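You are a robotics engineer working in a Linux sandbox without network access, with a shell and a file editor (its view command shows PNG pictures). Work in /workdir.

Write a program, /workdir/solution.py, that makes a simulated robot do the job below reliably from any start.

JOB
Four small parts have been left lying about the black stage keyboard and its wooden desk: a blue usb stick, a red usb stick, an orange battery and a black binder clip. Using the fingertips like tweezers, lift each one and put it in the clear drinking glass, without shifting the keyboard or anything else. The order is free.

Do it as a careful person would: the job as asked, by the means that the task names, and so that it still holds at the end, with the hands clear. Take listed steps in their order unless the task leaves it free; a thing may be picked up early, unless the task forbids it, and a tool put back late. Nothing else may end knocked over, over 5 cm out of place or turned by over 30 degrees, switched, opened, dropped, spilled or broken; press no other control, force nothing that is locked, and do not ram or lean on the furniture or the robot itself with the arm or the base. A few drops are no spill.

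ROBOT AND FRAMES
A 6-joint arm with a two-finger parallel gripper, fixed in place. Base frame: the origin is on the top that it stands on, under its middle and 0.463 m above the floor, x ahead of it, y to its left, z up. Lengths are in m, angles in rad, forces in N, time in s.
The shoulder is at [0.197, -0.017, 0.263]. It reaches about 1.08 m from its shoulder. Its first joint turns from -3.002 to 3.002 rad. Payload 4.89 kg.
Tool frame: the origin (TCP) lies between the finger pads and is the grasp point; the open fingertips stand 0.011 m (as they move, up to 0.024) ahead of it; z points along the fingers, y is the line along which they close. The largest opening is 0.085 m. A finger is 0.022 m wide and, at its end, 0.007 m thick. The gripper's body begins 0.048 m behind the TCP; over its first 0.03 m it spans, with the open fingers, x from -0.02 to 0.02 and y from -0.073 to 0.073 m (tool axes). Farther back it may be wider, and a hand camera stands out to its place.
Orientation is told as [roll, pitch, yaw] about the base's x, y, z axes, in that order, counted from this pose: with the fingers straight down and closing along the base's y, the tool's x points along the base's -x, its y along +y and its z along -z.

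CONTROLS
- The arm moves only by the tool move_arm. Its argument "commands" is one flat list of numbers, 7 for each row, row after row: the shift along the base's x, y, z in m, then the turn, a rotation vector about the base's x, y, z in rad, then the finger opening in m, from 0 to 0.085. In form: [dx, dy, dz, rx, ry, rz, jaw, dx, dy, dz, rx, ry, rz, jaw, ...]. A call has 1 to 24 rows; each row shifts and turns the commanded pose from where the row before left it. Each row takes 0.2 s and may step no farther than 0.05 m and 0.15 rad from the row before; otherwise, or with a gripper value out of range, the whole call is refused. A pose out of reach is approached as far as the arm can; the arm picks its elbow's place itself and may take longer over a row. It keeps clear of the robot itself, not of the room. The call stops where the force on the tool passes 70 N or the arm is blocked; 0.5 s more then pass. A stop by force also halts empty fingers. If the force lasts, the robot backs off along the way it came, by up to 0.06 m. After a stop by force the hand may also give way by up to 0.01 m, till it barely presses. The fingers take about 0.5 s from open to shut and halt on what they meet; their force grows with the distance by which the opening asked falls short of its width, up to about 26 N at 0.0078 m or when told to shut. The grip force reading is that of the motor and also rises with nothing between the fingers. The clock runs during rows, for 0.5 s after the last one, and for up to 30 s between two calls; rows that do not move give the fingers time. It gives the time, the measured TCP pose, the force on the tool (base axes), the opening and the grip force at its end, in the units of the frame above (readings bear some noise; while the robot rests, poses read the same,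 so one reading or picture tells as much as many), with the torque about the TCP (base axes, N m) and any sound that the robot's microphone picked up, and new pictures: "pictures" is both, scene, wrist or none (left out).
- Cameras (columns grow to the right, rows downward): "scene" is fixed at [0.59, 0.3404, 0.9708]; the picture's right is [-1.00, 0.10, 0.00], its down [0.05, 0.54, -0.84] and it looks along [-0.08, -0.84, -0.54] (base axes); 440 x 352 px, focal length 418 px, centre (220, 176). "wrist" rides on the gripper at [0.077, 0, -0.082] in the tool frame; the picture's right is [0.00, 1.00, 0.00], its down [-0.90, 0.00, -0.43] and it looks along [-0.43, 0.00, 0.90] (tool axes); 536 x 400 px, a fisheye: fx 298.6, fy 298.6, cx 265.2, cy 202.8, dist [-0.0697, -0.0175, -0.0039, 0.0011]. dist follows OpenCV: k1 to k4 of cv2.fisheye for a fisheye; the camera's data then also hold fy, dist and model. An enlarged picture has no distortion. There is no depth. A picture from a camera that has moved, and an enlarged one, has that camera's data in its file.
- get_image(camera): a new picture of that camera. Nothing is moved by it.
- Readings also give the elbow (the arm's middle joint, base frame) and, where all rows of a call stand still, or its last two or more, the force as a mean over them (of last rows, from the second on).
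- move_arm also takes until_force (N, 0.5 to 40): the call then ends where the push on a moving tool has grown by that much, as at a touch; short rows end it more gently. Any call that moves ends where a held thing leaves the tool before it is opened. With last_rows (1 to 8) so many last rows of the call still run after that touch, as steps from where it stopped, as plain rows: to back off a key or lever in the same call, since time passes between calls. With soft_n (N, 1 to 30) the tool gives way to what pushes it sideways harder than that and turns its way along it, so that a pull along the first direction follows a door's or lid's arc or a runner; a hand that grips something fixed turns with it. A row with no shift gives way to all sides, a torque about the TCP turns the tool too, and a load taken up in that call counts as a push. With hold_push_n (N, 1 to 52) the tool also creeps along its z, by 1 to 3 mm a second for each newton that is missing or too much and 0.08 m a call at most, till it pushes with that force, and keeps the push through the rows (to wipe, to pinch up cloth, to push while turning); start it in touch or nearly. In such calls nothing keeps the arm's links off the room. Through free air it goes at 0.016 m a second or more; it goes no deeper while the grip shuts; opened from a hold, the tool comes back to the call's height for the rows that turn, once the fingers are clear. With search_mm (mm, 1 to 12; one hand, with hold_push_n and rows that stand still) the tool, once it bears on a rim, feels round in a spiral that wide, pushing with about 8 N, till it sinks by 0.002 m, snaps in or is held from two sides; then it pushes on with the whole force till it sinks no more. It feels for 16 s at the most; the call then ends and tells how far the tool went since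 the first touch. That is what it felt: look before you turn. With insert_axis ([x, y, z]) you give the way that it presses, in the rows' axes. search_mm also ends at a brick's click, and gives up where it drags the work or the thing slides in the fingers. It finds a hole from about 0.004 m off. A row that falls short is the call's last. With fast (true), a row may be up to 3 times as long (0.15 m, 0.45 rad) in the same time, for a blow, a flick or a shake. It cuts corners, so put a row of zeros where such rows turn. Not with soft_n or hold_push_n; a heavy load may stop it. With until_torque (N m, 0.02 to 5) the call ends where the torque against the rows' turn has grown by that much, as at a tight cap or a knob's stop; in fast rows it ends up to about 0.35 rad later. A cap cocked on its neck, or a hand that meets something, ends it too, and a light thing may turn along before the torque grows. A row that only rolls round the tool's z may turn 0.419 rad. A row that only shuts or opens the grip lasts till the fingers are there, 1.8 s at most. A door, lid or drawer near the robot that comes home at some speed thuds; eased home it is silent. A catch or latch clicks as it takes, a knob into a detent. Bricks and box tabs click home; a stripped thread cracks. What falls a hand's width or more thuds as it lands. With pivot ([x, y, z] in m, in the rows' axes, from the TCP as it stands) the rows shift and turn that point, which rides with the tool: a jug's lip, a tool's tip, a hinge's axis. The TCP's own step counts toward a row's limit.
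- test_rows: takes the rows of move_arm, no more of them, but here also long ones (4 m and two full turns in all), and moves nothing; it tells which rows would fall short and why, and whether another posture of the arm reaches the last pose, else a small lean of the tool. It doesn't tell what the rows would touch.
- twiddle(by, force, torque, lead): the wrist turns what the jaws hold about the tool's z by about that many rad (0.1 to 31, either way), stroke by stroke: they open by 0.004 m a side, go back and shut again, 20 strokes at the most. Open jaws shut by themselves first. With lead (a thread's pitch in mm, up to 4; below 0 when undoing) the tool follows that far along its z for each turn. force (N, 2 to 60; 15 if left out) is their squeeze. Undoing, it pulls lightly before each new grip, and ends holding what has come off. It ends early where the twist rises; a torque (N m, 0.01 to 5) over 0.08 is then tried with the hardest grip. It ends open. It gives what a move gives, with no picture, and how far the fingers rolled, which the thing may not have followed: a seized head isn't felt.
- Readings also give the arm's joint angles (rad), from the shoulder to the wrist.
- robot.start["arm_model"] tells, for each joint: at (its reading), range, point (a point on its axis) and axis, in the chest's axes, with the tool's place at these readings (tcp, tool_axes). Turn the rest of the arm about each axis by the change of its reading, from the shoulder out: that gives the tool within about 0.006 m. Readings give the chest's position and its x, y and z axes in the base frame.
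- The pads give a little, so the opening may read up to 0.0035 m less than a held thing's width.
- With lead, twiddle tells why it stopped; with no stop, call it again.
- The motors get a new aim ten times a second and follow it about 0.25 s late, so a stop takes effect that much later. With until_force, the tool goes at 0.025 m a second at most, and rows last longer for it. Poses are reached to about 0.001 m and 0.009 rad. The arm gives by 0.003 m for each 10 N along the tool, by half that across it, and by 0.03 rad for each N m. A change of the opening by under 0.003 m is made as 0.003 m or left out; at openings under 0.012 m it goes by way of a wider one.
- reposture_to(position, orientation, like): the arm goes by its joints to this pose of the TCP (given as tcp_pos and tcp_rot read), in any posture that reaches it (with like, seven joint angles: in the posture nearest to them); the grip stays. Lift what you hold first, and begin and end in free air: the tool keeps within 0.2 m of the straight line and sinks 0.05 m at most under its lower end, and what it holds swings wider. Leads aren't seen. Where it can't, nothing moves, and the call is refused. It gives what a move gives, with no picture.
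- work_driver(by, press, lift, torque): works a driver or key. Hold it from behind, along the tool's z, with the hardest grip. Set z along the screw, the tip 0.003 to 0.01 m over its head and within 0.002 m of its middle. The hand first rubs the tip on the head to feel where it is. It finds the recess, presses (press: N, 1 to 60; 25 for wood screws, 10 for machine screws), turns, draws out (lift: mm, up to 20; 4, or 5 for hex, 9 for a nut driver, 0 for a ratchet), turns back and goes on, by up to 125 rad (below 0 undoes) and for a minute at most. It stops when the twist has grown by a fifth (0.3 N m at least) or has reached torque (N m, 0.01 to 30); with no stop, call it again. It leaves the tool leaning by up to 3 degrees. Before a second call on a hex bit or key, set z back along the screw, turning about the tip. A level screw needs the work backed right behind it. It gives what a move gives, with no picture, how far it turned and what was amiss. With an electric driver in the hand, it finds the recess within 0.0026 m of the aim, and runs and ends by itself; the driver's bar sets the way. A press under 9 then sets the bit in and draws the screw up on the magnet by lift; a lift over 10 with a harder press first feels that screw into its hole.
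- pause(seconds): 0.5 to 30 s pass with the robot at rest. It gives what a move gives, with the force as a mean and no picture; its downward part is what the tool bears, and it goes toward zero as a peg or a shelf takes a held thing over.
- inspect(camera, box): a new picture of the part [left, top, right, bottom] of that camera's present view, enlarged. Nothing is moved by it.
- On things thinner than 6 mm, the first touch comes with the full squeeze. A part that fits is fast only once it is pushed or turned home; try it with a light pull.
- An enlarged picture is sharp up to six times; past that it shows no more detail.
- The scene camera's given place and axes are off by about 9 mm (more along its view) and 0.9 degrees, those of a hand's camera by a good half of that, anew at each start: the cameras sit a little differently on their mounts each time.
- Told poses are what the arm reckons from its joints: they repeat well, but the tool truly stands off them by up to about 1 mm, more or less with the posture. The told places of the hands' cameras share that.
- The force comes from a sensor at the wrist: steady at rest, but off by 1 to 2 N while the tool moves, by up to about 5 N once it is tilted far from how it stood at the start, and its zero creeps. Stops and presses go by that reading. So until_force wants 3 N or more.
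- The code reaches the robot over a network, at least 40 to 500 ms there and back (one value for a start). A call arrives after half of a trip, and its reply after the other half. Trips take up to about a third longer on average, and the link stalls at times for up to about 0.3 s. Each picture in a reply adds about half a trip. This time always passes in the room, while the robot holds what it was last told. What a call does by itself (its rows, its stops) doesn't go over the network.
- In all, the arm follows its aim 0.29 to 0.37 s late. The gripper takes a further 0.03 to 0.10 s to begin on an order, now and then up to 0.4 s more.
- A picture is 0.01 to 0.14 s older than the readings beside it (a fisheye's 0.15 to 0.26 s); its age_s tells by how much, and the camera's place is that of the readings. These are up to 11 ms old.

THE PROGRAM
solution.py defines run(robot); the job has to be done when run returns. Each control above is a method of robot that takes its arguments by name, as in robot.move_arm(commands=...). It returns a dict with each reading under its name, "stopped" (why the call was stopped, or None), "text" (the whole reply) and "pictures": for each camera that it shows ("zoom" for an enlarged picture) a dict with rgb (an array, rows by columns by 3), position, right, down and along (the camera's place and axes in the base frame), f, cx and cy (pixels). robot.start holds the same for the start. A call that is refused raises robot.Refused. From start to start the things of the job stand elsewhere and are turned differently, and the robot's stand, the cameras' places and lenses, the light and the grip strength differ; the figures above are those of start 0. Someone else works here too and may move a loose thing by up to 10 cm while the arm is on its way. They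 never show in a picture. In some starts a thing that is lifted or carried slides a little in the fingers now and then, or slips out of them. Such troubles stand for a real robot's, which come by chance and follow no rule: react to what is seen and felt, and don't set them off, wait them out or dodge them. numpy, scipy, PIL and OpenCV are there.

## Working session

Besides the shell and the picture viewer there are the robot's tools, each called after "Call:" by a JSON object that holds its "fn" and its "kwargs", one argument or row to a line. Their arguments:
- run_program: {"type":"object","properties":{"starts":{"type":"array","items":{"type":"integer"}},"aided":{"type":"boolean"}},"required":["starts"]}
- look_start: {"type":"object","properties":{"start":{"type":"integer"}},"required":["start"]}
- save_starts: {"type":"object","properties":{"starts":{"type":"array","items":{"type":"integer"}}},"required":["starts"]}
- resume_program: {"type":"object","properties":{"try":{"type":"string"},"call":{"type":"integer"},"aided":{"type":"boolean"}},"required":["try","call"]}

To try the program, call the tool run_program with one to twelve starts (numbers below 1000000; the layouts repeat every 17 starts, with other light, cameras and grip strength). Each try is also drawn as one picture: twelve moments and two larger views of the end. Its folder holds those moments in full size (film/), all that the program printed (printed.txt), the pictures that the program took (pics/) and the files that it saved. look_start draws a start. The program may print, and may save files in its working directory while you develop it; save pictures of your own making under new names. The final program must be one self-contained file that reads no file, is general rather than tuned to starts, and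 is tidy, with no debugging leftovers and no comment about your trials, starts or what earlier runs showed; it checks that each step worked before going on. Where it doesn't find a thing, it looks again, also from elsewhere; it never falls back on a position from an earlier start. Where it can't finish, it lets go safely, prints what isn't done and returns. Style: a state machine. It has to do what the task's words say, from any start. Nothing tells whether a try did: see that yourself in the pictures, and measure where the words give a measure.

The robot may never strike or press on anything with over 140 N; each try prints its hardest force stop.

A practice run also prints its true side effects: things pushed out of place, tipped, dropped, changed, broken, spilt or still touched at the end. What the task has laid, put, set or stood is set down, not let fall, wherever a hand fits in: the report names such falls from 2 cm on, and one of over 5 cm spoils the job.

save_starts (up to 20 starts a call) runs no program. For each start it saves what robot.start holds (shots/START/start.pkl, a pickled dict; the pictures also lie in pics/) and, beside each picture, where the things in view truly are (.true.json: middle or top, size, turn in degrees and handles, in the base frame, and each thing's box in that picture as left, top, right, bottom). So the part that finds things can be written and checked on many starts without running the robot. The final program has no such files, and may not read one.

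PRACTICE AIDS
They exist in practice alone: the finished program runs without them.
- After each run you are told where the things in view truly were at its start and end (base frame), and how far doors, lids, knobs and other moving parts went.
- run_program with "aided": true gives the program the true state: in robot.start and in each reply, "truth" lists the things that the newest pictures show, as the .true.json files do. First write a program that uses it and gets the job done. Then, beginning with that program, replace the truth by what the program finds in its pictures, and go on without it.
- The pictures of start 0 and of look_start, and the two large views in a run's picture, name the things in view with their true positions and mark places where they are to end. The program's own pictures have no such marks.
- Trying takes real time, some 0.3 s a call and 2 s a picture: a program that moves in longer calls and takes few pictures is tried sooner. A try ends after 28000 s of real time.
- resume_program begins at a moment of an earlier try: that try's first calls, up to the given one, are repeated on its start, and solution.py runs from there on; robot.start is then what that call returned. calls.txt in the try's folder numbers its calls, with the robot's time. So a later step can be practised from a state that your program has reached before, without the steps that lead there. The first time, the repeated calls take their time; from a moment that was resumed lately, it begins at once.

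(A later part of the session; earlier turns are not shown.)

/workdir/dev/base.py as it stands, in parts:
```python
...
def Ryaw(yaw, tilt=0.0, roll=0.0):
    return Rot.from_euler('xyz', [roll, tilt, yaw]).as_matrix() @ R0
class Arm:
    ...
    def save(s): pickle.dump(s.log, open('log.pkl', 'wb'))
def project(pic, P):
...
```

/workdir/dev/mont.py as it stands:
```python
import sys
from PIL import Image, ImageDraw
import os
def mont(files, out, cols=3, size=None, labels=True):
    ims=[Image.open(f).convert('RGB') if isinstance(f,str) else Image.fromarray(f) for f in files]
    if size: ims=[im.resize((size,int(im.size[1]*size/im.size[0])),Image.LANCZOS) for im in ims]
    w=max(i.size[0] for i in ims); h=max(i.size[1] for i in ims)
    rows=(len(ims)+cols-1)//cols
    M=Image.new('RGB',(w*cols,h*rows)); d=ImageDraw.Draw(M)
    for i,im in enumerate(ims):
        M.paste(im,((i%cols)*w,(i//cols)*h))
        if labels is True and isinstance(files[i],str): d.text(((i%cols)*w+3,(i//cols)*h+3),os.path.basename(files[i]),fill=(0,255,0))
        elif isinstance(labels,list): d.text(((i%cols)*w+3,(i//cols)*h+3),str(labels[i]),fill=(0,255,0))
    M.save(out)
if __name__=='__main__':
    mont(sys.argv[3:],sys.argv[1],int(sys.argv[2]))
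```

View /workdir/pics/b.png

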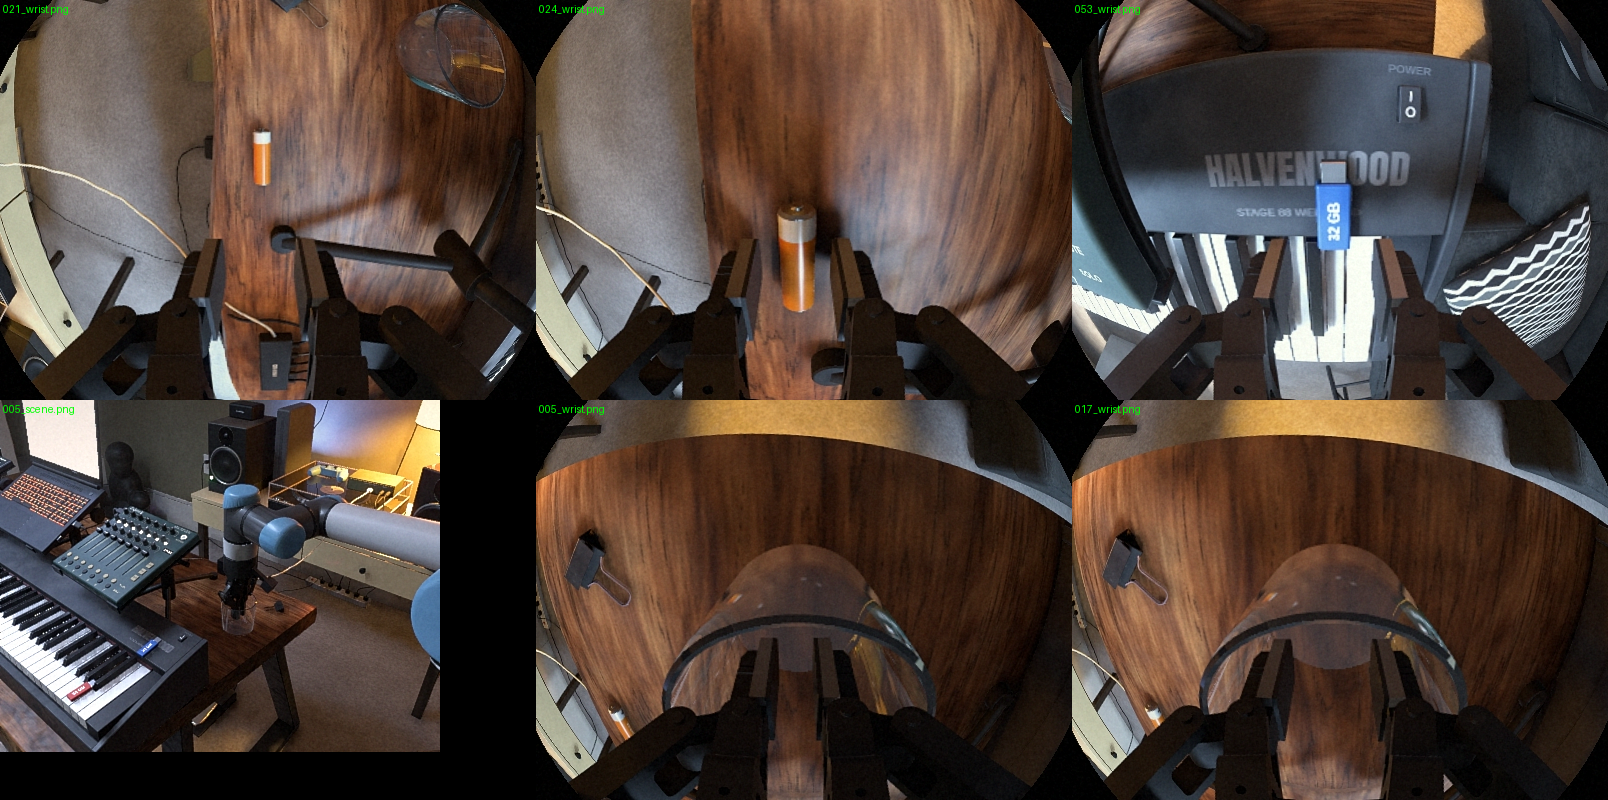

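```bash
cd /workdir; cat dev/base.py > solution.py; cat >> solution.py <<'EOF'
def tip(w):
    y = 0.0376 - (0.085 - w) / 2
    return 0.011 + np.sqrt(0.05715**2 - y * y) - 0.04304
def run(robot):
    a = Arm(robot); th = {}; t0 = [0]
    def learn(reply):
        tr = reply.get('truth') or []
        sticks = [t for t in tr if t['name'] == 'usb stick']
        for t in tr:
            n = {'rechargeable battery': 'battery', 'binder clip': 'clip', 'drinking glass': 'glass', 'usb stick': 'stick'}.get(t['name'])
            if n is None: continue
            if n == 'stick':
                if len(sticks) == 2: n = 'blue' if t is sticks[0] else 'red'
                else: n = min(('blue', 'red'), key=lambda k: np.linalg.norm(np.array(t['centre']) - (a.p if k == held[0] else th[k]['centre'])))
            if n in th and n != held[0] and np.linalg.norm(np.array(t['centre']) - th[n]['centre']) > 0.003:
                print('MOVED', n, reply['time'] if 'time' in reply else a.last['time'], th[n]['centre'], th[n]['yaw'], '->', t['centre'], t['yaw'], t['tilt'], 'tcp', a.p)
            if n == held[0]:
                rel = a.R.T @ (np.array(t['centre']) - a.p)
                print('   held', n, a.last['time'], rel.round(4), t['tilt'], 'w', a.last['grip_width'], a.last['finger_force'])
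            th[n] = t
    held = [None]
    def keep(r, tag):
        learn(r); a.keep(r, tag); a.log[-1]['truth'] = {k: dict(v) for k, v in th.items()}
    learn(robot.start); keep(robot.start, 'start')
    camT = np.array([0.077, 0, -0.082])
    def go(p=None, R=None, **k):
        r = a.go(p, R, **k)
        for x in r['text'].split('\n'):
            if any(s in x for s in ('sound', 'out of reach', 'heard', 'thud', 'left the')): print('  !!', r['time'], x)
        return r
    def view(p, R, tag, **k):
        r = go(p, R, pictures='wrist', hold=2, **k); keep(r, tag); a.pic = r['pictures']['wrist']
    def zoom(P, half, tag):
        R = a.R; w = robot.start['pictures']['wrist']
        pic = dict(w, position=a.p + R @ camT, right=R @ [0, 1, 0], down=R @ [-.902, 0, -.431], along=R @ [-.431, 0, .902])
        uv = project(pic, P)[0]; h = half / np.linalg.norm(P - pic['position']) * 298.6
        box = [max(0, uv[0] - h), max(0, uv[1] - h), min(535, uv[0] + h), min(399, uv[1] + h)]
        keep(robot.inspect(camera='wrist', box=[int(b) for b in box]), tag)
    C = lambda n: np.array(th[n]['centre'])
    go([a.p[0], a.p[1], 0.64])
    for az, r, z, dyaw, tilt in ((-20, .55, .64, 0, -.15), (-35, .55, .64, 0, -.15), (-50, .55, .64, 0, -.15), (-65, .55, .64, 0, -.15)):
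        az = np.radians(az)
        view([r * np.cos(az), r * np.sin(az), z], Ryaw(az + dyaw, tilt), 'survey')
    D = (C('glass') + C('clip') + C('battery')) / 3; D[2] = 0.302; az = np.arctan2(D[1], D[0])
    for dyaw, tilt, back in ((-1.2, 0.0, 0.10), (-0.6, 0.15, 0.08), (0, 0.3, 0.08), (0.6, 0.15, 0.08), (1.2, 0.0, 0.10)):
        view([D[0] - back * np.cos(az), D[1] - back * np.sin(az), 0.59], Ryaw(az + dyaw, tilt), 'calib')
    Rg = Ryaw(-np.pi / 4); rim = 0.387
    # touch
    T = (C('battery') + C('clip')) / 2
    go([T[0], T[1], 0.46], Rg, jaw=0.018)
    for w in (0.018, 0.034):
        go([T[0], T[1], 0.302 + tip(w) + 0.008], Rg, jaw=w, hold=2)
        f0 = robot.pause(seconds=0.5)['ft_force']
        r = go([T[0], T[1], 0.302 + tip(w) - 0.006], Rg, step=0.001, until_force=3)
        r2 = robot.pause(seconds=0.5)
        print('touch', w, r['tcp_pos'], r['ft_force'], r2['tcp_pos'], r2['ft_force'], f0, 'tip', round(r2['tcp_pos'][2] - 0.302, 4), round(tip(w), 4))
        a.log.append(dict(tag='touch', w=w, p=np.array(r2['tcp_pos']), f=r2['ft_force'], f0=f0))
    go([T[0], T[1], 0.46], Rg)
    for n, w in (('clip', 0.032), ('battery', 0.014), ('blue', 0.018), ('red', 0.018)):
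      for attempt in range(4):
        def pose():
            t = th[n]; c = C(n); foot = t['foot_top_z'][0]
            if n == 'clip':
                d = np.radians(t['yaw'] + 90); c = c - 0.007 * np.array([np.cos(d), np.sin(d), 0]); yaw = t['yaw'] + 90; pref = -45
            elif n == 'battery': yaw = t['yaw']; pref = -45
            else: yaw = t['yaw'] + 90; foot = c[2] - 0.0035; pref = 20
            yaw = (yaw - pref + 90) % 180 - 90 + pref
            return c, foot, np.radians(yaw)
        def travel(p, R, **k):
            p = np.array(p); v = lambda q: (q[0] - q[1]) / 2**.5; u = lambda q: (q[0] + q[1]) / 2**.5
            return go(p, R, **k)
        c, foot, yaw = pose(); R = Ryaw(yaw); H = 0.48 if foot > 0.35 else 0.44
        go([a.p[0], a.p[1], max(a.p[2], 0.48 if foot > 0.35 else 0.45)])
        view([c[0], c[1], H], R, n + ' A', jaw=0.045 if n != 'clip' else 0.06); zoom(c, 0.05, n + ' Az')
        c2, _, _ = pose()
        if np.linalg.norm(c2 - c) > 0.004: continue
        side = np.array([-np.sin(yaw), np.cos(yaw), 0]); side *= -np.sign(side @ [1, -1, 0]); fw = np.array([np.cos(yaw), np.sin(yaw), 0])
        go(np.array([c[0], c[1], H]) + (0.06 * side if foot > 0.35 else 0.06 * fw), R, hold=2); zoom(c, 0.05, n + ' Bz')
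        go([c[0], c[1], H], R, jaw=w + 0.014)
        z = foot + 0.002 + tip(w)
        go([c[0], c[1], z + 0.03], R, hold=2); zoom(c, 0.045, n + ' Cz')
        c2, _, _ = pose()
        if np.linalg.norm(c2 - c) > 0.004: continue
        go([c[0], c[1], z], R, step=0.005, until_force=4)
        go(jaw=0, hold=3); held[0] = n
        keep(robot.get_image(camera='wrist'), n + ' shut')
        view([c[0], c[1], H], R, n + ' lifted')
        if a.last['grip_width'] < 0.005: print('LOST', n); held[0] = None; keep(robot.get_image(camera='scene'), 'lost'); continue
        G = C('glass')
        view([G[0], G[1], H], Rg, n + ' overglass'); G = C('glass')
        if a.last['grip_width'] < 0.005: print('LOST', n); held[0] = None; keep(robot.get_image(camera='scene'), 'lost'); continue
        G = G + (Rg @ a.R.T @ (0.003 * np.array([np.cos(-np.pi / 4), np.sin(-np.pi / 4), 0]))) * (1 if n in ('red', 'blue') else 0)
        view([G[0], G[1], rim + tip(w) + 0.02], Rg, n + ' atrim')
        if a.last['grip_width'] < 0.005: print('LOST', n); held[0] = None; keep(robot.get_image(camera='scene'), 'lost'); continue
        go([G[0], G[1], rim - 0.015], Rg, step=0.005, until_force=3)
        go(jaw=w + 0.004, hold=3); held[0] = None
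        view([G[0], G[1], 0.45], Rg, n + ' out')
        break
    a.save()
EOF
```

```text
(no output)
```

Call:
{"fn": "run_program", "kwargs": {
  "starts": [1,2,3,4,5,7],
  "aided": true
}}

```text
start 1: the program ran to its end; ended at 145 s after 88 calls; force stops 0; side effects: none; picture: runs/004_start1/film.png
truly, at the start (base frame, m): usb stick middle [0.673, -0.275, 0.419], turned 135.0 degrees; drinking glass middle [0.455, -0.429, 0.345], turned -51.0 degrees; usb stick middle [0.79, -0.194, 0.401], turned 131.0 degrees; rechargeable battery middle [0.438, -0.651, 0.309], turned 135.0 degrees; binder clip middle [0.327, -0.491, 0.31], turned -22.0 degrees; keyboard power switch middle [0.605, -0.293, 0.424], turned to 11.0 degrees (shut -11.0, open 11.0)
truly, at the end (base frame, m): usb stick middle [0.468, -0.411, 0.325], turned -94.0 degrees; drinking glass middle [0.455, -0.428, 0.345], turned -51.0 degrees; usb stick middle [0.462, -0.415, 0.329], turned -98.0 degrees; rechargeable battery middle [0.446, -0.426, 0.327], turned 135.0 degrees; binder clip middle [0.451, -0.425, 0.318], turned 47.0 degrees; keyboard power switch middle [0.605, -0.293, 0.424], turned to 11.0 degrees (shut -11.0, open 11.0); channel seven treble knob middle [0.617, -0.496, 0.559], turned to 135.0 degrees (shut 0.0, open 270.0); channel seven bass knob middle [0.638, -0.477, 0.552], turned to 195.0 degrees (shut 0.0, open 270.0); controller play button middle [0.665, -0.407, 0.526], slid to -0.0 (shut 0.0, open 0.002); channel seven pan knob middle [0.658, -0.458, 0.544], turned to 135.0 degrees (shut 0.0, open 270.0); channel six treble knob middle [0.636, -0.516, 0.559], turned to 165.0 degrees (shut 0.0, open 270.0); channel six bass knob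 middle [0.656, -0.497, 0.552], turned to 225.0 degrees (shut 0.0, open 270.0); channel seven fader middle [0.676, -0.442, 0.536], slid to 0.06 (shut 0.0, open 0.06); controller stop button middle [0.68, -0.393, 0.52], slid to -0.0 (shut 0.0, open 0.002); channel six pan knob middle [0.677, -0.478, 0.544], turned to 135.0 degrees (shut 0.0, open 270.0); channel five treble knob middle [0.654, -0.536, 0.559], turned to 195.0 degrees (shut 0.0, open 270.0)
truly, parts that move: keyboard power switch turns from -11 (shut) to 11 (open) degrees: 11 at the start, 11 to 11 on the way, 11 at the end; controller stop button slides from 0 (shut) to 2 (open) mm: -0 at the start, -0 to -0 on the way, -0 at the end; controller record button slides from 0 (shut) to 2 (open) mm: -0 at the start, -0 to -0 on the way, -0 at the end; white master button slides from 0 (shut) to 2 (open) mm: -0 at the start, -0 to -0 on the way, -0 at the end; channel seven fader slides from 0 (shut) to 60 (open) mm: 60 at the start, 60 to 60 on the way, 60 at the end; channel seven pan knob turns from 0 (shut) to 270 (open) degrees: 135 at the start, 135 to 135 on the way, 135 at the end; channel seven bass knob turns from 0 (shut) to 270 (open) degrees: 195 at the start, 195 to 195 on the way, 195 at the end; very high a sharp key turns from 0 (shut) to 3 (open) degrees: -0 at the start, -0 to -0 on the way, -0 at the end
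stopped stopped in row 12: the force on the tool changed by as much as was asked; the commanded pose now lies on the row's line, as far along as the tool got
touch 0.018 [0.3825, -0.5711, 0.3261] [0.7, 0.1, -0.2] [0.3825, -0.5711, 0.3261] [0.3, 0.0, -0.5] [0.7, 0.4, -0.4] tip 0.0241 0.025
stopped stopped in row 11: the force on the tool changed by as much as was asked; the commanded pose now lies on the row's line, as far along as the tool got
touch 0.034 [0.3825, -0.5708, 0.3252] [0.4, -0.2, -0.1] [0.3825, -0.5707, 0.3252] [0.3, 0.3, -0.6] [0.2, 0.2, -0.8] tip 0.0232 0.0238
   held clip 52.7 [ 0.0065 -0.0001  0.0188] 0 w 0.0319 31.6
   held clip 54.7 [0.0061 0.0006 0.0181] 0 w 0.0319 31.7
   held clip 57.8 [0.0065 0.0006 0.0179] 0 w 0.0319 32.6
   held clip 59.3 [ 0.0059 -0.0001  0.0184] 0 w 0.0319 32.0
MOVED clip 65.8 [0.451, -0.425, 0.412] 45.0 -> [0.449, -0.424, 0.318] 47.0 0 tcp [ 0.4549 -0.4291  0.45  ]
   held battery 78.0 [-0.0003  0.0003  0.0201] 3 w 0.0139 31.7
   held battery 80.0 [-0.0002 -0.0005  0.0206] 3 w 0.0139 31.9
   held battery 82.3 [0.0001 0.0001 0.0197] 2 w 0.0139 31.5
   held battery 83.8 [-0.0001 -0.0001  0.0193] 2 w 0.0139 32.2
MOVED battery 90.7 [0.455, -0.429, 0.413] 135.0 -> [0.448, -0.425, 0.327] 135.0 47 tcp [ 0.4547 -0.4285  0.4498]
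   held blue 104.4 [-0.0007 -0.0001  0.023 ] 97 w 0.018 31.6
   held blue 106.0 [-0.0007 -0.0001  0.0228] 97 w 0.018 31.8
   held blue 109.6 [-0.0014  0.0002  0.0234] 96 w 0.018 32.1
   held blue 111.3 [-0.0009 -0.0001  0.0233] 96 w 0.018 31.4
MOVED blue 118.0 [0.458, -0.431, 0.408] 45.0 -> [0.468, -0.411, 0.326] -95.0 72 tcp [ 0.4564 -0.4302  0.4494]
   held red 131.4 [ 0.0003 -0.      0.0239] 90 w 0.018 31.5
   held red 133.2 [0.0001 0.0004 0.0244] 90 w 0.018 32.2
   held red 136.7 [ 0.0006 -0.0003  0.0245] 90 w 0.018 32.3
   held red 138.3 [-0.0002 -0.0001  0.0244] 90 w 0.018 31.5
MOVED red 145.1 [0.457, -0.43, 0.408] 45.0 -> [0.462, -0.415, 0.329] -98.0 75 tcp [ 0.4575 -0.4296  0.4498]

start 2: the program ran to its end; ended at 140 s after 88 calls; force stops 0; side effects: none; picture: runs/004_start2/film.png
truly, at the start (base frame, m): usb stick middle [0.673, -0.275, 0.419], turned 135.0 degrees; drinking glass middle [0.528, -0.385, 0.345], turned 15.0 degrees; usb stick middle [0.79, -0.194, 0.401], turned 131.0 degrees; rechargeable battery middle [0.438, -0.651, 0.309], turned 135.0 degrees; binder clip middle [0.349, -0.469, 0.31], turned 137.0 degrees; white master button middle [0.592, -0.473, 0.552], slid to -0.0 (shut 0.0, open 0.002); channel seven treble knob middle [0.617, -0.496, 0.559], turned to 135.0 degrees (shut 0.0, open 270.0)
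truly, at the end (base frame, m): usb stick middle [0.516, -0.402, 0.32], turned 53.0 degrees; drinking glass middle [0.528, -0.385, 0.345], turned 15.0 degrees; usb stick middle [0.531, -0.388, 0.34], turned 45.0 degrees; rechargeable battery middle [0.536, -0.391, 0.327], turned 131.0 degrees; binder clip middle [0.532, -0.391, 0.318], turned -138.0 degrees; keyboard power switch middle [0.605, -0.293, 0.424], turned to 11.0 degrees (shut -11.0, open 11.0); channel seven pan knob middle [0.654, -0.462, 0.544], turned to 135.0 degrees (shut 0.0, open 270.0); channel seven fader middle [0.671, -0.446, 0.536], slid to 0.06 (shut 0.0, open 0.06); channel seven treble knob middle [0.614, -0.501, 0.559], turned to 135.0 degrees (shut 0.0, open 270.0); channel six fader middle [0.691, -0.465, 0.536], slid to 0.06 (shut 0.0, open 0.06); fader controller stand middle [0.662, -0.565, 0.421], turned 136.0 degrees; channel five pan knob middle [0.693, -0.502, 0.544], turned to 135.0 degrees (shut 0.0, open 270.0); fader controller middle [0.719, -0.493, 0.519], turned 134.0 degrees; very high a sharp key middle [0.731, -0.235, 0.396], turned to -0.0 degrees (shut 0.0, open 3.0); very high g sharp key middle [0.75, -0.253, 0.396], turned to -0.0 degrees (shut 0.0, open 3.0); very high f sharp key middle [0.769, -0.272, 0.396], turned to -0.0 degrees (shut 0.0, open 3.0)
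truly, parts that move: white master button slides from 0 (shut) to 2 (open) mm: -0 at the start, -0 to -0 on the way, -0 at the end; channel seven treble knob turns from 0 (shut) to 270 (open) degrees: 135 at the start, 135 to 135 on the way, 135 at the end; keyboard power switch turns from -11 (shut) to 11 (open) degrees: 11 at the start, 11 to 11 on the way, 11 at the end; controller record button slides from 0 (shut) to 2 (open) mm: -0 at the start, -0 to -0 on the way, -0 at the end; channel seven fader slides from 0 (shut) to 60 (open) mm: 60 at the start, 60 to 60 on the way, 60 at the end; channel seven pan knob turns from 0 (shut) to 270 (open) degrees: 135 at the start, 135 to 135 on the way, 135 at the end; channel seven bass knob turns from 0 (shut) to 270 (open) degrees: 195 at the start, 195 to 195 on the way, 195 at the end; very high a sharp key turns from 0 (shut) to 3 (open) degrees: -0 at the start, -0 to -0 on the way, -0 at the end
stopped stopped in row 14: the force on the tool changed by as much as was asked; the commanded pose now lies on the row's line, as far along as the tool got
touch 0.018 [0.3934, -0.56, 0.3263] [0.8, 0.2, 0.7] [0.3934, -0.56, 0.3263] [0.7, 0.0, 0.2] [0.1, -0.1, -0.2] tip 0.0243 0.025
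stopped stopped in row 13: the force on the tool changed by as much as was asked; the commanded pose now lies on the row's line, as far along as the tool got
touch 0.034 [0.3934, -0.5603, 0.3253] [0.5, 0.9, -0.2] [0.3935, -0.5602, 0.3254] [0.0, 0.4, -0.8] [-0.1, 0.7, -0.4] tip 0.0234 0.0238
   held clip 50.7 [-0.0078  0.0002  0.0182] 0 w 0.032 34.4
   held clip 52.5 [-0.0076  0.      0.018 ] 1 w 0.032 33.2
   held clip 55.9 [-0.008   0.0001  0.0177] 0 w 0.032 34.1
   held clip 57.2 [-0.0076 -0.0006  0.0181] 0 w 0.032 33.9
MOVED clip 63.7 [0.533, -0.391, 0.413] -135.0 -> [0.533, -0.391, 0.318] -138.0 0 tcp [ 0.5274 -0.3846  0.45  ]
   held battery 76.2 [0.0001 0.     0.0207] 3 w 0.014 34.1
   held battery 78.0 [0.0001 0.0005 0.0209] 3 w 0.014 33.6
   held battery 80.6 [-0.0003 -0.      0.0209] 3 w 0.014 33.7
   held battery 81.9 [-0.0008  0.0001  0.0204] 3 w 0.014 34.5
MOVED battery 88.7 [0.529, -0.385, 0.412] 135.0 -> [0.536, -0.39, 0.327] 131.0 19 tcp [ 0.5277 -0.3848  0.4496]
   held blue 101.3 [0.0002 0.0005 0.0238] 97 w 0.0179 33.9
   held blue 102.7 [-0.      0.0002  0.0229] 96 w 0.0179 34.0
   held blue 106.2 [ 0.0007 -0.      0.0229] 97 w 0.0179 34.3
   held blue 107.8 [0.     0.0004 0.023 ] 96 w 0.0179 33.5
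MOVED blue 114.3 [0.53, -0.387, 0.409] 45.0 -> [0.516, -0.402, 0.32] 53.0 90 tcp [ 0.5308 -0.387   0.4501]
   held red 126.8 [0.0006 0.0004 0.0237] 90 w 0.0179 33.8
   held red 128.4 [0.0006 0.0006 0.0238] 90 w 0.0179 33.8
   held red 131.8 [0.0002 0.0003 0.0238] 90 w 0.0179 33.5
   held red 133.3 [ 0.0007 -0.0001  0.0238] 90 w 0.0179 34.1
MOVED red 139.7 [0.53, -0.387, 0.408] 45.0 -> [0.531, -0.388, 0.34] 45.0 104 tcp [ 0.5297 -0.3871  0.4501]

start 3: the program ran to its end; ended at 133 s after 88 calls; force stops 0; side effects: none; picture: runs/004_start3/film.png
truly, at the start (base frame, m): usb stick middle [0.637, -0.31, 0.419], turned 135.0 degrees; drinking glass middle [0.419, -0.426, 0.345], turned -141.0 degrees; usb stick middle [0.754, -0.229, 0.401], turned 131.0 degrees; rechargeable battery middle [0.403, -0.686, 0.309], turned 135.0 degrees; binder clip middle [0.287, -0.569, 0.31], turned -152.0 degrees; keyboard power switch middle [0.57, -0.328, 0.424], turned to 11.0 degrees (shut -11.0, open 11.0); highest c key middle [0.691, -0.229, 0.384], turned to -0.0 degrees (shut 0.0, open 2.0)
truly, at the end (base frame, m): drinking glass middle [0.419, -0.426, 0.345], turned -141.0 degrees; usb stick middle [0.423, -0.429, 0.348], turned 45.0 degrees; binder clip middle [0.424, -0.431, 0.318], turned -135.0 degrees; keyboard power switch middle [0.57, -0.328, 0.424], turned to 11.0 degrees (shut -11.0, open 11.0); white master button middle [0.557, -0.509, 0.552], slid to -0.0 (shut 0.0, open 0.002); channel seven treble knob middle [0.582, -0.531, 0.559], turned to 135.0 degrees (shut 0.0, open 270.0); controller play button middle [0.629, -0.442, 0.526], slid to -0.0 (shut 0.0, open 0.002); channel seven bass knob middle [0.602,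 -0.512, 0.552], turned to 195.0 degrees (shut 0.0, open 270.0); channel seven pan knob middle [0.623, -0.493, 0.544], turned to 135.0 degrees (shut 0.0, open 270.0); controller stop button middle [0.644, -0.428, 0.52], slid to -0.0 (shut 0.0, open 0.002); channel seven fader middle [0.64, -0.477, 0.536], slid to 0.06 (shut 0.0, open 0.06); channel six treble knob middle [0.6, -0.551, 0.559], turned to 165.0 degrees (shut 0.0, open 270.0); controller record button middle [0.659, -0.414, 0.515], slid to -0.0 (shut 0.0, open 0.002); channel six bass knob middle [0.621, -0.532, 0.552], turned to 225.0 degrees (shut 0.0, open 270.0); channel six pan knob middle [0.641, -0.513, 0.544], turned to 135.0 degrees (shut 0.0, open 270.0); channel six fader middle [0.659, -0.497, 0.536], slid to 0.06 (shut 0.0, open 0.06)
truly, parts that move: keyboard power switch turns from -11 (shut) to 11 (open) degrees: 11 at the start, 11 to 11 on the way, 11 at the end; highest c key turns from 0 (shut) to 2 (open) degrees: -0 at the start, -0 to -0 on the way, -0 at the end; controller record button slides from 0 (shut) to 2 (open) mm: -0 at the start, -0 to -0 on the way, -0 at the end; controller stop button slides from 0 (shut) to 2 (open) mm: -0 at the start, -0 to -0 on the way, -0 at the end; controller play button slides from 0 (shut) to 2 (open) mm: -0 at the start, -0 to -0 on the way, -0 at the end; very high a sharp key turns from 0 (shut) to 3 (open) degrees: -0 at the start, -0 to -0 on the way, -0 at the end; channel seven mute button slides from 0 (shut) to 2 (open) mm: -0 at the start, -0 to -0 on the way, -0 at the end; very high b key turns from 0 (shut) to 2 (open) degrees: -0 at the start, -0 to -0 on the way, -0 at the end
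stopped stopped in row 13: the force on the tool changed by as much as was asked; the commanded pose now lies on the row's line, as far along as the tool got
touch 0.018 [0.3441, -0.6276, 0.3261] [0.3, 0.0, 0.3] [0.3441, -0.6276, 0.3261] [0.3, 0.1, 0.1] [0.2, 0.3, 0.1] tip 0.0241 0.025
stopped stopped in row 11: the force on the tool changed by as much as was asked; the commanded pose now lies on the row's line, as far along as the tool got
touch 0.034 [0.3459, -0.6278, 0.3252] [0.5, 0.0, 0.5] [0.3459, -0.6279, 0.3252] [0.8, -0.2, 0.3] [0.3, 0.4, -0.3] tip 0.0232 0.0238
   held clip 47.6 [-0.0068  0.0003  0.0174] 0 w 0.032 38.0
   held clip 49.4 [-0.0066  0.0004  0.0177] 0 w 0.032 38.3
   held clip 51.5 [-0.0064  0.0004  0.0176] 0 w 0.032 37.7
   held clip 52.9 [-0.0064  0.0004  0.0178] 0 w 0.032 38.1
MOVED clip 59.0 [0.424, -0.43, 0.413] -135.0 -> [0.424, -0.431, 0.318] -135.0 0 tcp [ 0.419  -0.4262  0.4505]
  !! 63.5 out of reach, approached as far as the arm can: row 2 (row 2: joint 3 at its end (1 is at the shoulder); short by 0.011 m and 0.0 rad)
   held battery 69.9 [-0.0004 -0.0003  0.0199] 2 w 0.014 37.4
   held battery 71.7 [-0.0007  0.0005  0.0198] 2 w 0.014 38.1
   held battery 74.1 [0.0001 0.0004 0.0196] 2 w 0.014 37.7
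   held battery 75.4 [0.0003 0.0001 0.0197] 2 w 0.014 37.7
MOVED battery 81.9 [0.419, -0.426, 0.413] 135.0 -> [0.425, -0.433, 0.327] 137.0 33 tcp [ 0.4188 -0.4253  0.4506]
   held blue 94.4 [0.0007 0.0004 0.0233] 97 w 0.018 37.5
   held blue 95.8 [0.0005 0.0001 0.0234] 97 w 0.018 37.3
   held blue 99.3 [0.0011 0.0004 0.0237] 96 w 0.018 37.5
   held blue 100.9 [0.001  0.0004 0.0232] 97 w 0.018 37.2
MOVED blue 107.4 [0.421, -0.427, 0.409] 45.0 -> [0.424, -0.43, 0.339] 45.0 104 tcp [ 0.4214 -0.4282  0.4495]
   held red 119.7 [-0.0003  0.0009  0.0234] 90 w 0.018 37.1
   held red 121.3 [-0.0006  0.0003  0.0233] 90 w 0.018 37.9
   held red 124.6 [-0.0003 -0.0001  0.0235] 90 w 0.018 37.7
   held red 126.2 [0.0004 0.     0.0237] 90 w 0.018 37.6
stopped stopped in row 13: the force on the tool changed by as much as was asked; the commanded pose now lies on the row's line, as far along as the tool got
MOVED red 132.8 [0.421, -0.428, 0.409] 45.0 -> [0.423, -0.429, 0.348] 45.0 104 tcp [ 0.4206 -0.4276  0.4496]

start 4: the program ran to its end; ended at 163 s after 88 calls; force stops 0; side effects: none; picture: runs/004_start4/film.png
truly, at the start (base frame, m): usb stick middle [0.673, -0.275, 0.419], turned 135.0 degrees; drinking glass middle [0.504, -0.347, 0.345], turned 132.0 degrees; usb stick middle [0.79, -0.194, 0.401], turned 131.0 degrees; rechargeable battery middle [0.438, -0.651, 0.309], turned 135.0 degrees; binder clip middle [0.353, -0.489, 0.31], turned 135.0 degrees; keyboard power switch middle [0.605, -0.293, 0.424], turned to 11.0 degrees (shut -11.0, open 11.0); highest c key middle [0.727, -0.194, 0.384], turned to -0.0 degrees (shut 0.0, open 2.0); very high b key middle [0.748, -0.202, 0.384], turned to -0.0 degrees (shut 0.0, open 2.0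); very high a sharp key middle [0.731, -0.235, 0.396], turned to -0.0 degrees (shut 0.0, open 3.0)
truly, at the end (base frame, m): usb stick middle [0.508, -0.35, 0.339], turned 45.0 degrees; drinking glass middle [0.504, -0.347, 0.345], turned 132.0 degrees; usb stick middle [0.51, -0.351, 0.347], turned 45.0 degrees; binder clip middle [0.509, -0.351, 0.318], turned -135.0 degrees; keyboard power switch middle [0.605, -0.293, 0.424], turned to 11.0 degrees (shut -11.0, open 11.0); channel seven pan knob middle [0.658, -0.458, 0.544], turned to 135.0 degrees (shut 0.0, open 270.0); channel seven bass knob middle [0.638, -0.477, 0.552], turned to 195.0 degrees (shut 0.0, open 270.0); channel seven treble knob middle [0.617, -0.496, 0.559], turned to 135.0 degrees (shut 0.0, open 270.0); channel six pan knob middle [0.677, -0.478, 0.544], turned to 135.0 degrees (shut 0.0, open 270.0); channel six bass knob middle [0.656, -0.497, 0.552], turned to 225.0 degrees (shut 0.0, open 270.0); channel six treble knob middle [0.636, -0.516, 0.559], turned to 165.0 degrees (shut 0.0, open 270.0); fader controller stand middle [0.664, -0.56, 0.421], turned 135.0 degrees; very high a sharp key middle [0.731, -0.235, 0.396], turned to -0.0 degrees (shut 0.0, open 3.0); channel five pan knob middle [0.695, -0.498, 0.544], turned to 135.0 degrees (shut 0.0, open 270.0); channel five bass knob middle [0.675, -0.517, 0.552], turned to 135.0 degrees (shut 0.0, open 270.0); channel five treble knob middle [0.654, -0.536, 0.559], turned to 195.0 degrees (shut 0.0, open 270.0)
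truly, parts that move: keyboard power switch turns from -11 (shut) to 11 (open) degrees: 11 at the start, 11 to 11 on the way, 11 at the end; highest c key turns from 0 (shut) to 2 (open) degrees: -0 at the start, -0 to -0 on the way, -0 at the end; very high b key turns from 0 (shut) to 2 (open) degrees: -0 at the start, -0 to -0 on the way, -0 at the end; very high a sharp key turns from 0 (shut) to 3 (open) degrees: -0 at the start, -0 to -0 on the way, -0 at the end; controller stop button slides from 0 (shut) to 2 (open) mm: -0 at the start, -0 to -0 on the way, -0 at the end; controller record button slides from 0 (shut) to 2 (open) mm: -0 at the start, -0 to -0 on the way, -0 at the end; white master button slides from 0 (shut) to 2 (open) mm: -0 at the start, -0 to -0 on the way, -0 at the end; channel seven pan knob turns from 0 (shut) to 270 (open) degrees: 135 at the start, 135 to 135 on the way, 135 at the end
stopped stopped in row 12: the force on the tool changed by as much as was asked; the commanded pose now lies on the row's line, as far along as the tool got
touch 0.018 [0.396, -0.5706, 0.3268] [-0.5, -0.5, 0.9] [0.3959, -0.5706, 0.3268] [-0.6, -0.1, 0.9] [-0.3, -0.1, 0.4] tip 0.0248 0.025
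stopped stopped in row 11: the force on the tool changed by as much as was asked; the commanded pose now lies on the row's line, as far along as the tool got
touch 0.034 [0.3949, -0.5701, 0.326] [0.1, 0.0, 0.3] [0.3948, -0.5701, 0.326] [0.1, -0.2, -0.2] [-0.2, 0.4, 0.0] tip 0.024 0.0238
   held clip 58.8 [-0.0064  0.0002  0.0169] 0 w 0.0319 29.7
   held clip 61.1 [-0.006   0.0005  0.0176] 0 w 0.0319 29.8
   held clip 65.0 [-0.0071  0.0009  0.0175] 0 w 0.0319 30.4
   held clip 66.7 [-0.0063  0.0006  0.0173] 0 w 0.0319 30.2
MOVED clip 73.5 [0.509, -0.351, 0.414] -135.0 -> [0.51, -0.352, 0.318] -135.0 0 tcp [ 0.5032 -0.3465  0.4493]
   held battery 88.3 [-0.0001  0.0004  0.0205] 2 w 0.0139 29.8
   held battery 90.7 [0.     0.001  0.0207] 2 w 0.0139 30.0
   held battery 93.6 [0.0005 0.0007 0.0207] 2 w 0.0139 29.8
   held battery 95.3 [0.     0.0008 0.0197] 2 w 0.0139 29.6
MOVED battery 102.4 [0.504, -0.347, 0.412] 135.0 -> [0.51, -0.354, 0.327] 133.0 14 tcp [ 0.5041 -0.3466  0.4505]
   held blue 117.9 [-0.0001 -0.0001  0.0229] 97 w 0.018 29.7
   held blue 119.9 [0.0002 0.0003 0.025 ] 96 w 0.018 30.0
   held blue 123.8 [-0.0001  0.0002  0.025 ] 96 w 0.018 30.1
   held blue 125.6 [0.0005 0.0006 0.025 ] 97 w 0.018 29.7
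MOVED blue 133.0 [0.506, -0.348, 0.407] 45.0 -> [0.507, -0.349, 0.34] 45.0 104 tcp [ 0.506  -0.3491  0.4499]
   held red 148.1 [0.0002 0.0004 0.024 ] 90 w 0.018 30.0
   held red 150.3 [0.     0.0005 0.0242] 90 w 0.018 29.9
   held red 154.0 [0.001  0.0003 0.0237] 90 w 0.018 29.7
   held red 155.8 [0.0001 0.0008 0.0242] 90 w 0.018 29.3
stopped stopped in row 13: the force on the tool changed by as much as was asked; the commanded pose now lies on the row's line, as far along as the tool got
MOVED red 163.1 [0.507, -0.348, 0.408] 45.0 -> [0.51, -0.351, 0.347] 45.0 104 tcp [ 0.5056 -0.3494  0.4497]

start 5: the program ran to its end; ended at 141 s after 88 calls; force stops 0; side effects: none; picture: runs/004_start5/film.png
truly, at the start (base frame, m): usb stick middle [0.673, -0.346, 0.419], turned 135.0 degrees; drinking glass middle [0.489, -0.473, 0.345], turned -143.0 degrees; usb stick middle [0.79, -0.264, 0.401], turned 131.0 degrees; rechargeable battery middle [0.438, -0.721, 0.309], turned 135.0 degrees; binder clip middle [0.322, -0.62, 0.31], turned 103.0 degrees
truly, at the end (base frame, m): usb stick middle [0.502, -0.457, 0.326], turned -103.0 degrees; drinking glass middle [0.489, -0.473, 0.345], turned -143.0 degrees; usb stick middle [0.497, -0.461, 0.33], turned -101.0 degrees; rechargeable battery middle [0.48, -0.469, 0.327], turned 130.0 degrees; binder clip middle [0.484, -0.469, 0.318], turned 45.0 degrees; keyboard power switch middle [0.605, -0.363, 0.424], turned to 11.0 degrees (shut -11.0, open 11.0); controller play button middle [0.665, -0.477, 0.526], slid to -0.0 (shut 0.0, open 0.002); channel seven treble knob middle [0.617, -0.566, 0.559], turned to 135.0 degrees (shut 0.0, open 270.0); channel seven bass knob middle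 [0.638, -0.547, 0.552], turned to 195.0 degrees (shut 0.0, open 270.0); channel seven pan knob middle [0.658, -0.528, 0.544], turned to 135.0 degrees (shut 0.0, open 270.0); controller stop button middle [0.68, -0.463, 0.52], slid to -0.0 (shut 0.0, open 0.002); channel seven fader middle [0.676, -0.512, 0.536], slid to 0.06 (shut 0.0, open 0.06); channel six treble knob middle [0.636, -0.587, 0.559], turned to 165.0 degrees (shut 0.0, open 270.0); controller record button middle [0.694, -0.45, 0.515], slid to -0.0 (shut 0.0, open 0.002); channel six bass knob middle [0.656, -0.568, 0.552], turned to 225.0 degrees (shut 0.0, open 270.0); channel six pan knob middle [0.677, -0.549, 0.544], turned to 135.0 degrees (shut 0.0, open 270.0)
truly, parts that move: keyboard power switch turns from -11 (shut) to 11 (open) degrees: 11 at the start, 11 to 11 on the way, 11 at the end; highest c key turns from 0 (shut) to 2 (open) degrees: -0 at the start, -0 to -0 on the way, -0 at the end; very high a sharp key turns from 0 (shut) to 3 (open) degrees: -0 at the start, -0 to -0 on the way, -0 at the end; very high b key turns from 0 (shut) to 2 (open) degrees: -0 at the start, -0 to -0 on the way, -0 at the end; very high g sharp key turns from 0 (shut) to 3 (open) degrees: -0 at the start, -0 to -0 on the way, -0 at the end; very high a key turns from 0 (shut) to 2 (open) degrees: -0 at the start, -0 to -0 on the way, -0 at the end; channel seven fader slides from 0 (shut) to 60 (open) mm: 60 at the start, 60 to 60 on the way, 60 at the end; channel seven pan knob turns from 0 (shut) to 270 (open) degrees: 135 at the start, 135 to 135 on the way, 135 at the end
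  !! 0.9 out of reach, approached as far as the arm can: row 1 (row 1: the arm would meet the robot's body; short by 0.028 m and 0.0 rad)
  !! 16.8 out of reach, approached as far as the arm can: row 4 (row 4: joint 3 at its end (1 is at the shoulder); short by 0.002 m and 0.07 rad)
stopped stopped in row 14: the force on the tool changed by as much as was asked; the commanded pose now lies on the row's line, as far along as the tool got
touch 0.018 [0.3798, -0.6697, 0.3257] [-0.5, 0.2, 0.3] [0.3798, -0.6697, 0.3257] [-0.7, 0.6, 0.2] [0.2, -0.2, -0.5] tip 0.0237 0.025
stopped stopped in row 12: the force on the tool changed by as much as was asked; the commanded pose now lies on the row's line, as far along as the tool got
touch 0.034 [0.3805, -0.6711, 0.3247] [0.8, -0.1, 0.5] [0.3805, -0.6711, 0.3247] [0.6, -0.1, 0.1] [0.2, -0.4, -1.5] tip 0.0227 0.0238
   held clip 51.3 [0.0071 0.     0.0181] 0 w 0.032 42.4
   held clip 53.2 [0.0073 0.     0.0182] 0 w 0.032 43.6
   held clip 56.0 [0.0079 0.0007 0.0173] 1 w 0.032 43.2
   held clip 57.4 [0.0078 0.0007 0.0178] 0 w 0.032 42.7
MOVED clip 64.0 [0.484, -0.467, 0.413] 44.0 -> [0.484, -0.469, 0.318] 45.0 0 tcp [ 0.4889 -0.4725  0.4496]
  !! 68.6 out of reach, approached as far as the arm can: row 1 (row 1: joint 3 at its end (1 is at the shoulder); short by 0.03 m and 0.0 rad)
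   held battery 75.2 [-0.0008  0.0001  0.0201] 1 w 0.014 43.0
   held battery 77.3 [0.0001 0.0003 0.0197] 1 w 0.014 42.8
   held battery 79.8 [-0.0004  0.0007  0.0223] 0 w 0.014 42.7
   held battery 81.2 [-0.0005 -0.0003  0.0227] 0 w 0.014 43.2
MOVED battery 88.1 [0.489, -0.474, 0.41] 135.0 -> [0.48, -0.469, 0.327] 130.0 14 tcp [ 0.4894 -0.4724  0.4498]
   held blue 101.1 [-0.0001 -0.0002  0.023 ] 97 w 0.0179 43.2
   held blue 102.6 [-0.0004  0.0006  0.0231] 96 w 0.0179 43.1
   held blue 106.2 [0.0003 0.0003 0.0227] 97 w 0.0179 42.3
   held blue 107.8 [-0.0004 -0.0003  0.0233] 97 w 0.0179 42.5
MOVED blue 115.0 [0.491, -0.475, 0.409] 45.0 -> [0.502, -0.457, 0.326] -103.0 72 tcp [ 0.4912 -0.4751  0.4499]
   held red 127.8 [ 0.0004 -0.      0.0239] 90 w 0.0179 43.1
   held red 129.5 [0.0009 0.0006 0.0238] 90 w 0.0179 43.0
   held red 132.9 [0.0011 0.     0.024 ] 90 w 0.0179 43.2
   held red 134.7 [0.0012 0.0006 0.0243] 90 w 0.0179 43.1
MOVED red 141.3 [0.491, -0.474, 0.408] 45.0 -> [0.497, -0.461, 0.33] -101.0 71 tcp [ 0.491  -0.4746  0.4499]

start 7: the program ran to its end; ended at 186 s after 88 calls; force stops 0; side effects: none; picture: runs/004_start7/film.png
truly, at the start (base frame, m): usb stick middle [0.673, -0.346, 0.419], turned 135.0 degrees; drinking glass middle [0.454, -0.468, 0.345], turned -98.0 degrees; usb stick middle [0.79, -0.264, 0.401], turned 131.0 degrees; rechargeable battery middle [0.438, -0.721, 0.309], turned 135.0 degrees; binder clip middle [0.329, -0.582, 0.31], turned 55.0 degrees
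truly, at the end (base frame, m): usb stick middle [0.451, -0.467, 0.339], turned 47.0 degrees; drinking glass middle [0.454, -0.468, 0.345], turned -98.0 degrees; usb stick middle [0.446, -0.464, 0.346], turned 47.0 degrees; binder clip middle [0.455, -0.461, 0.318], turned 50.0 degrees; keyboard power switch middle [0.605, -0.363, 0.424], turned to 11.0 degrees (shut -11.0, open 11.0); channel seven treble knob middle [0.617, -0.566, 0.559], turned to 135.0 degrees (shut 0.0, open 270.0); channel seven bass knob middle [0.638, -0.547, 0.552], turned to 195.0 degrees (shut 0.0, open 270.0); channel seven pan knob middle [0.658, -0.528, 0.544], turned to 135.0 degrees (shut 0.0, open 270.0); channel six treble knob middle [0.636, -0.587, 0.559], turned to 165.0 degrees (shut 0.0, open 270.0); channel six bass knob middle [0.656, -0.568, 0.552], turned to 225.0 degrees (shut 0.0, open 270.0); channel six pan knob middle [0.677, -0.549, 0.544], turned to 135.0 degrees (shut 0.0, open 270.0); channel six fader middle [0.694, -0.532, 0.536], slid to 0.06 (shut 0.0, open 0.06); fader controller stand middle [0.664, -0.631, 0.421], turned 135.0 degrees; channel five treble knob middle [0.654, -0.607, 0.559], turned to 195.0 degrees (shut 0.0, open 270.0); channel five bass knob middle [0.675, -0.588, 0.552], turned to 135.0 degrees (shut 0.0, open 270.0); channel five pan knob middle [0.695, -0.569, 0.544], turned to 135.0 degrees (shut 0.0, open 270.0)
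truly, parts that move: keyboard power switch turns from -11 (shut) to 11 (open) degrees: 11 at the start, 11 to 11 on the way, 11 at the end; highest c key turns from 0 (shut) to 2 (open) degrees: -0 at the start, -0 to -0 on the way, -0 at the end; very high a sharp key turns from 0 (shut) to 3 (open) degrees: -0 at the start, -0 to -0 on the way, -0 at the end; very high b key turns from 0 (shut) to 2 (open) degrees: -0 at the start, -0 to -0 on the way, -0 at the end; very high g sharp key turns from 0 (shut) to 3 (open) degrees: -0 at the start, -0 to -0 on the way, -0 at the end; very high a key turns from 0 (shut) to 2 (open) degrees: -0 at the start, -0 to -0 on the way, -0 at the end; white master button slides from 0 (shut) to 2 (open) mm: -0 at the start, -0 to -0 on the way, -0 at the end; channel seven fader slides from 0 (shut) to 60 (open) mm: 60 at the start, 60 to 60 on the way, 60 at the end
  !! 1.5 out of reach, approached as far as the arm can: row 2 (row 2: the arm would meet the robot's body; short by 0.027 m and 0.0 rad)
stopped stopped in row 13: the force on the tool changed by as much as was asked; the commanded pose now lies on the row's line, as far along as the tool got
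touch 0.018 [0.3836, -0.6516, 0.3258] [0.4, 0.2, 1.7] [0.3835, -0.6516, 0.3258] [0.1, 0.4, 1.1] [-0.1, 0.2, 0.8] tip 0.0238 0.025
stopped stopped in row 12: the force on the tool changed by as much as was asked; the commanded pose now lies on the row's line, as far along as the tool got
touch 0.034 [0.3837, -0.652, 0.3248] [0.0, 0.3, 1.9] [0.3836, -0.652, 0.3248] [0.1, -0.2, 1.6] [-0.7, 0.1, -0.5] tip 0.0228 0.0238
   held clip 66.0 [0.0076 0.0003 0.0179] 0 w 0.032 27.3
   held clip 69.0 [0.0073 0.0002 0.0178] 0 w 0.032 27.8
   held clip 71.8 [ 0.007  -0.      0.0175] 0 w 0.032 27.9
   held clip 73.8 [0.0073 0.0003 0.0182] 0 w 0.032 28.2
MOVED clip 81.5 [0.449, -0.463, 0.413] 45.0 -> [0.454, -0.46, 0.318] 50.0 0 tcp [ 0.4542 -0.4686  0.4499]
  !! 88.3 out of reach, approached as far as the arm can: row 1 (row 1: joint 3 at its end (1 is at the shoulder); short by 0.03 m and 0.0 rad)
   held battery 97.8 [-0.0005  0.0006  0.0203] 2 w 0.014 27.4
   held battery 100.8 [0.     0.0002 0.0201] 2 w 0.014 28.4
   held battery 104.0 [0.0005 0.0005 0.0198] 2 w 0.014 27.9
   held battery 105.9 [0.0004 0.0002 0.0202] 1 w 0.014 27.6
MOVED battery 114.1 [0.454, -0.467, 0.412] 135.0 -> [0.452, -0.465, 0.328] 132.0 15 tcp [ 0.4543 -0.4678  0.4494]
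   held blue 132.4 [-0.0004 -0.0002  0.0236] 97 w 0.0179 27.9
   held blue 134.8 [-0.0003  0.0002  0.0236] 97 w 0.0179 28.1
   held blue 139.0 [-0.0004  0.0004  0.0229] 97 w 0.0179 28.0
   held blue 141.4 [0.0001 0.0002 0.023 ] 97 w 0.0179 28.5
MOVED blue 149.8 [0.457, -0.47, 0.409] 45.0 -> [0.454, -0.469, 0.34] 46.0 75 tcp [ 0.4558 -0.4695  0.4497]
   held red 168.0 [0.0007 0.0002 0.0233] 90 w 0.0179 27.2
   held red 170.7 [0.0005 0.0004 0.0241] 90 w 0.0179 27.8
   held red 174.8 [0.0007 0.     0.0238] 90 w 0.0179 28.1
   held red 177.0 [0.0003 0.0002 0.0232] 90 w 0.0179 28.1
MOVED blue 185.6 [0.454, -0.469, 0.34] 46.0 -> [0.451, -0.467, 0.339] 47.0 77 tcp [ 0.4562 -0.4702  0.4494]
MOVED red 185.6 [0.457, -0.47, 0.409] 45.0 -> [0.446, -0.464, 0.346] 47.0 76 tcp [ 0.4562 -0.4702  0.4494]
MOVED battery 185.6 [0.452, -0.465, 0.328] 132.0 -> [0.448, -0.461, 0.326] 132.0 14 tcp [ 0.4562 -0.4702  0.4494]
```

```bash
cd /workdir; cat > dev/data.py <<'EOF'
import pickle, glob, numpy as np, cv2, sys
sys.path.insert(0,'/workdir/dev')
from mont import mont
def load(run):
    return pickle.load(open(glob.glob(f'/workdir/runs/{run}/log.pkl')[0],'rb'))
def sel(L, tag): return [e for e in L if e['tag']==tag and 'pic' in e]
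EOF
python3 -c "
import sys; sys.path.insert(0,'dev')
from data import *
L=load('004_start1'); mont([e['pic']['rgb'] for e in sel(L,'survey')+sel(L,'calib')],'pics/a.png',3)
ims=[]
for s in (1,2,3,4,5,7):
    L=load(f'004_start{s}')
    ims+=[sel(L,t)[0]['pic']['rgb'] for t in ('clip Az','clip Bz','clip Cz','battery Az','blue Az','red Az')]
mont(ims,'pics/b.png',6,260)
"
```

```text
(no output)
```

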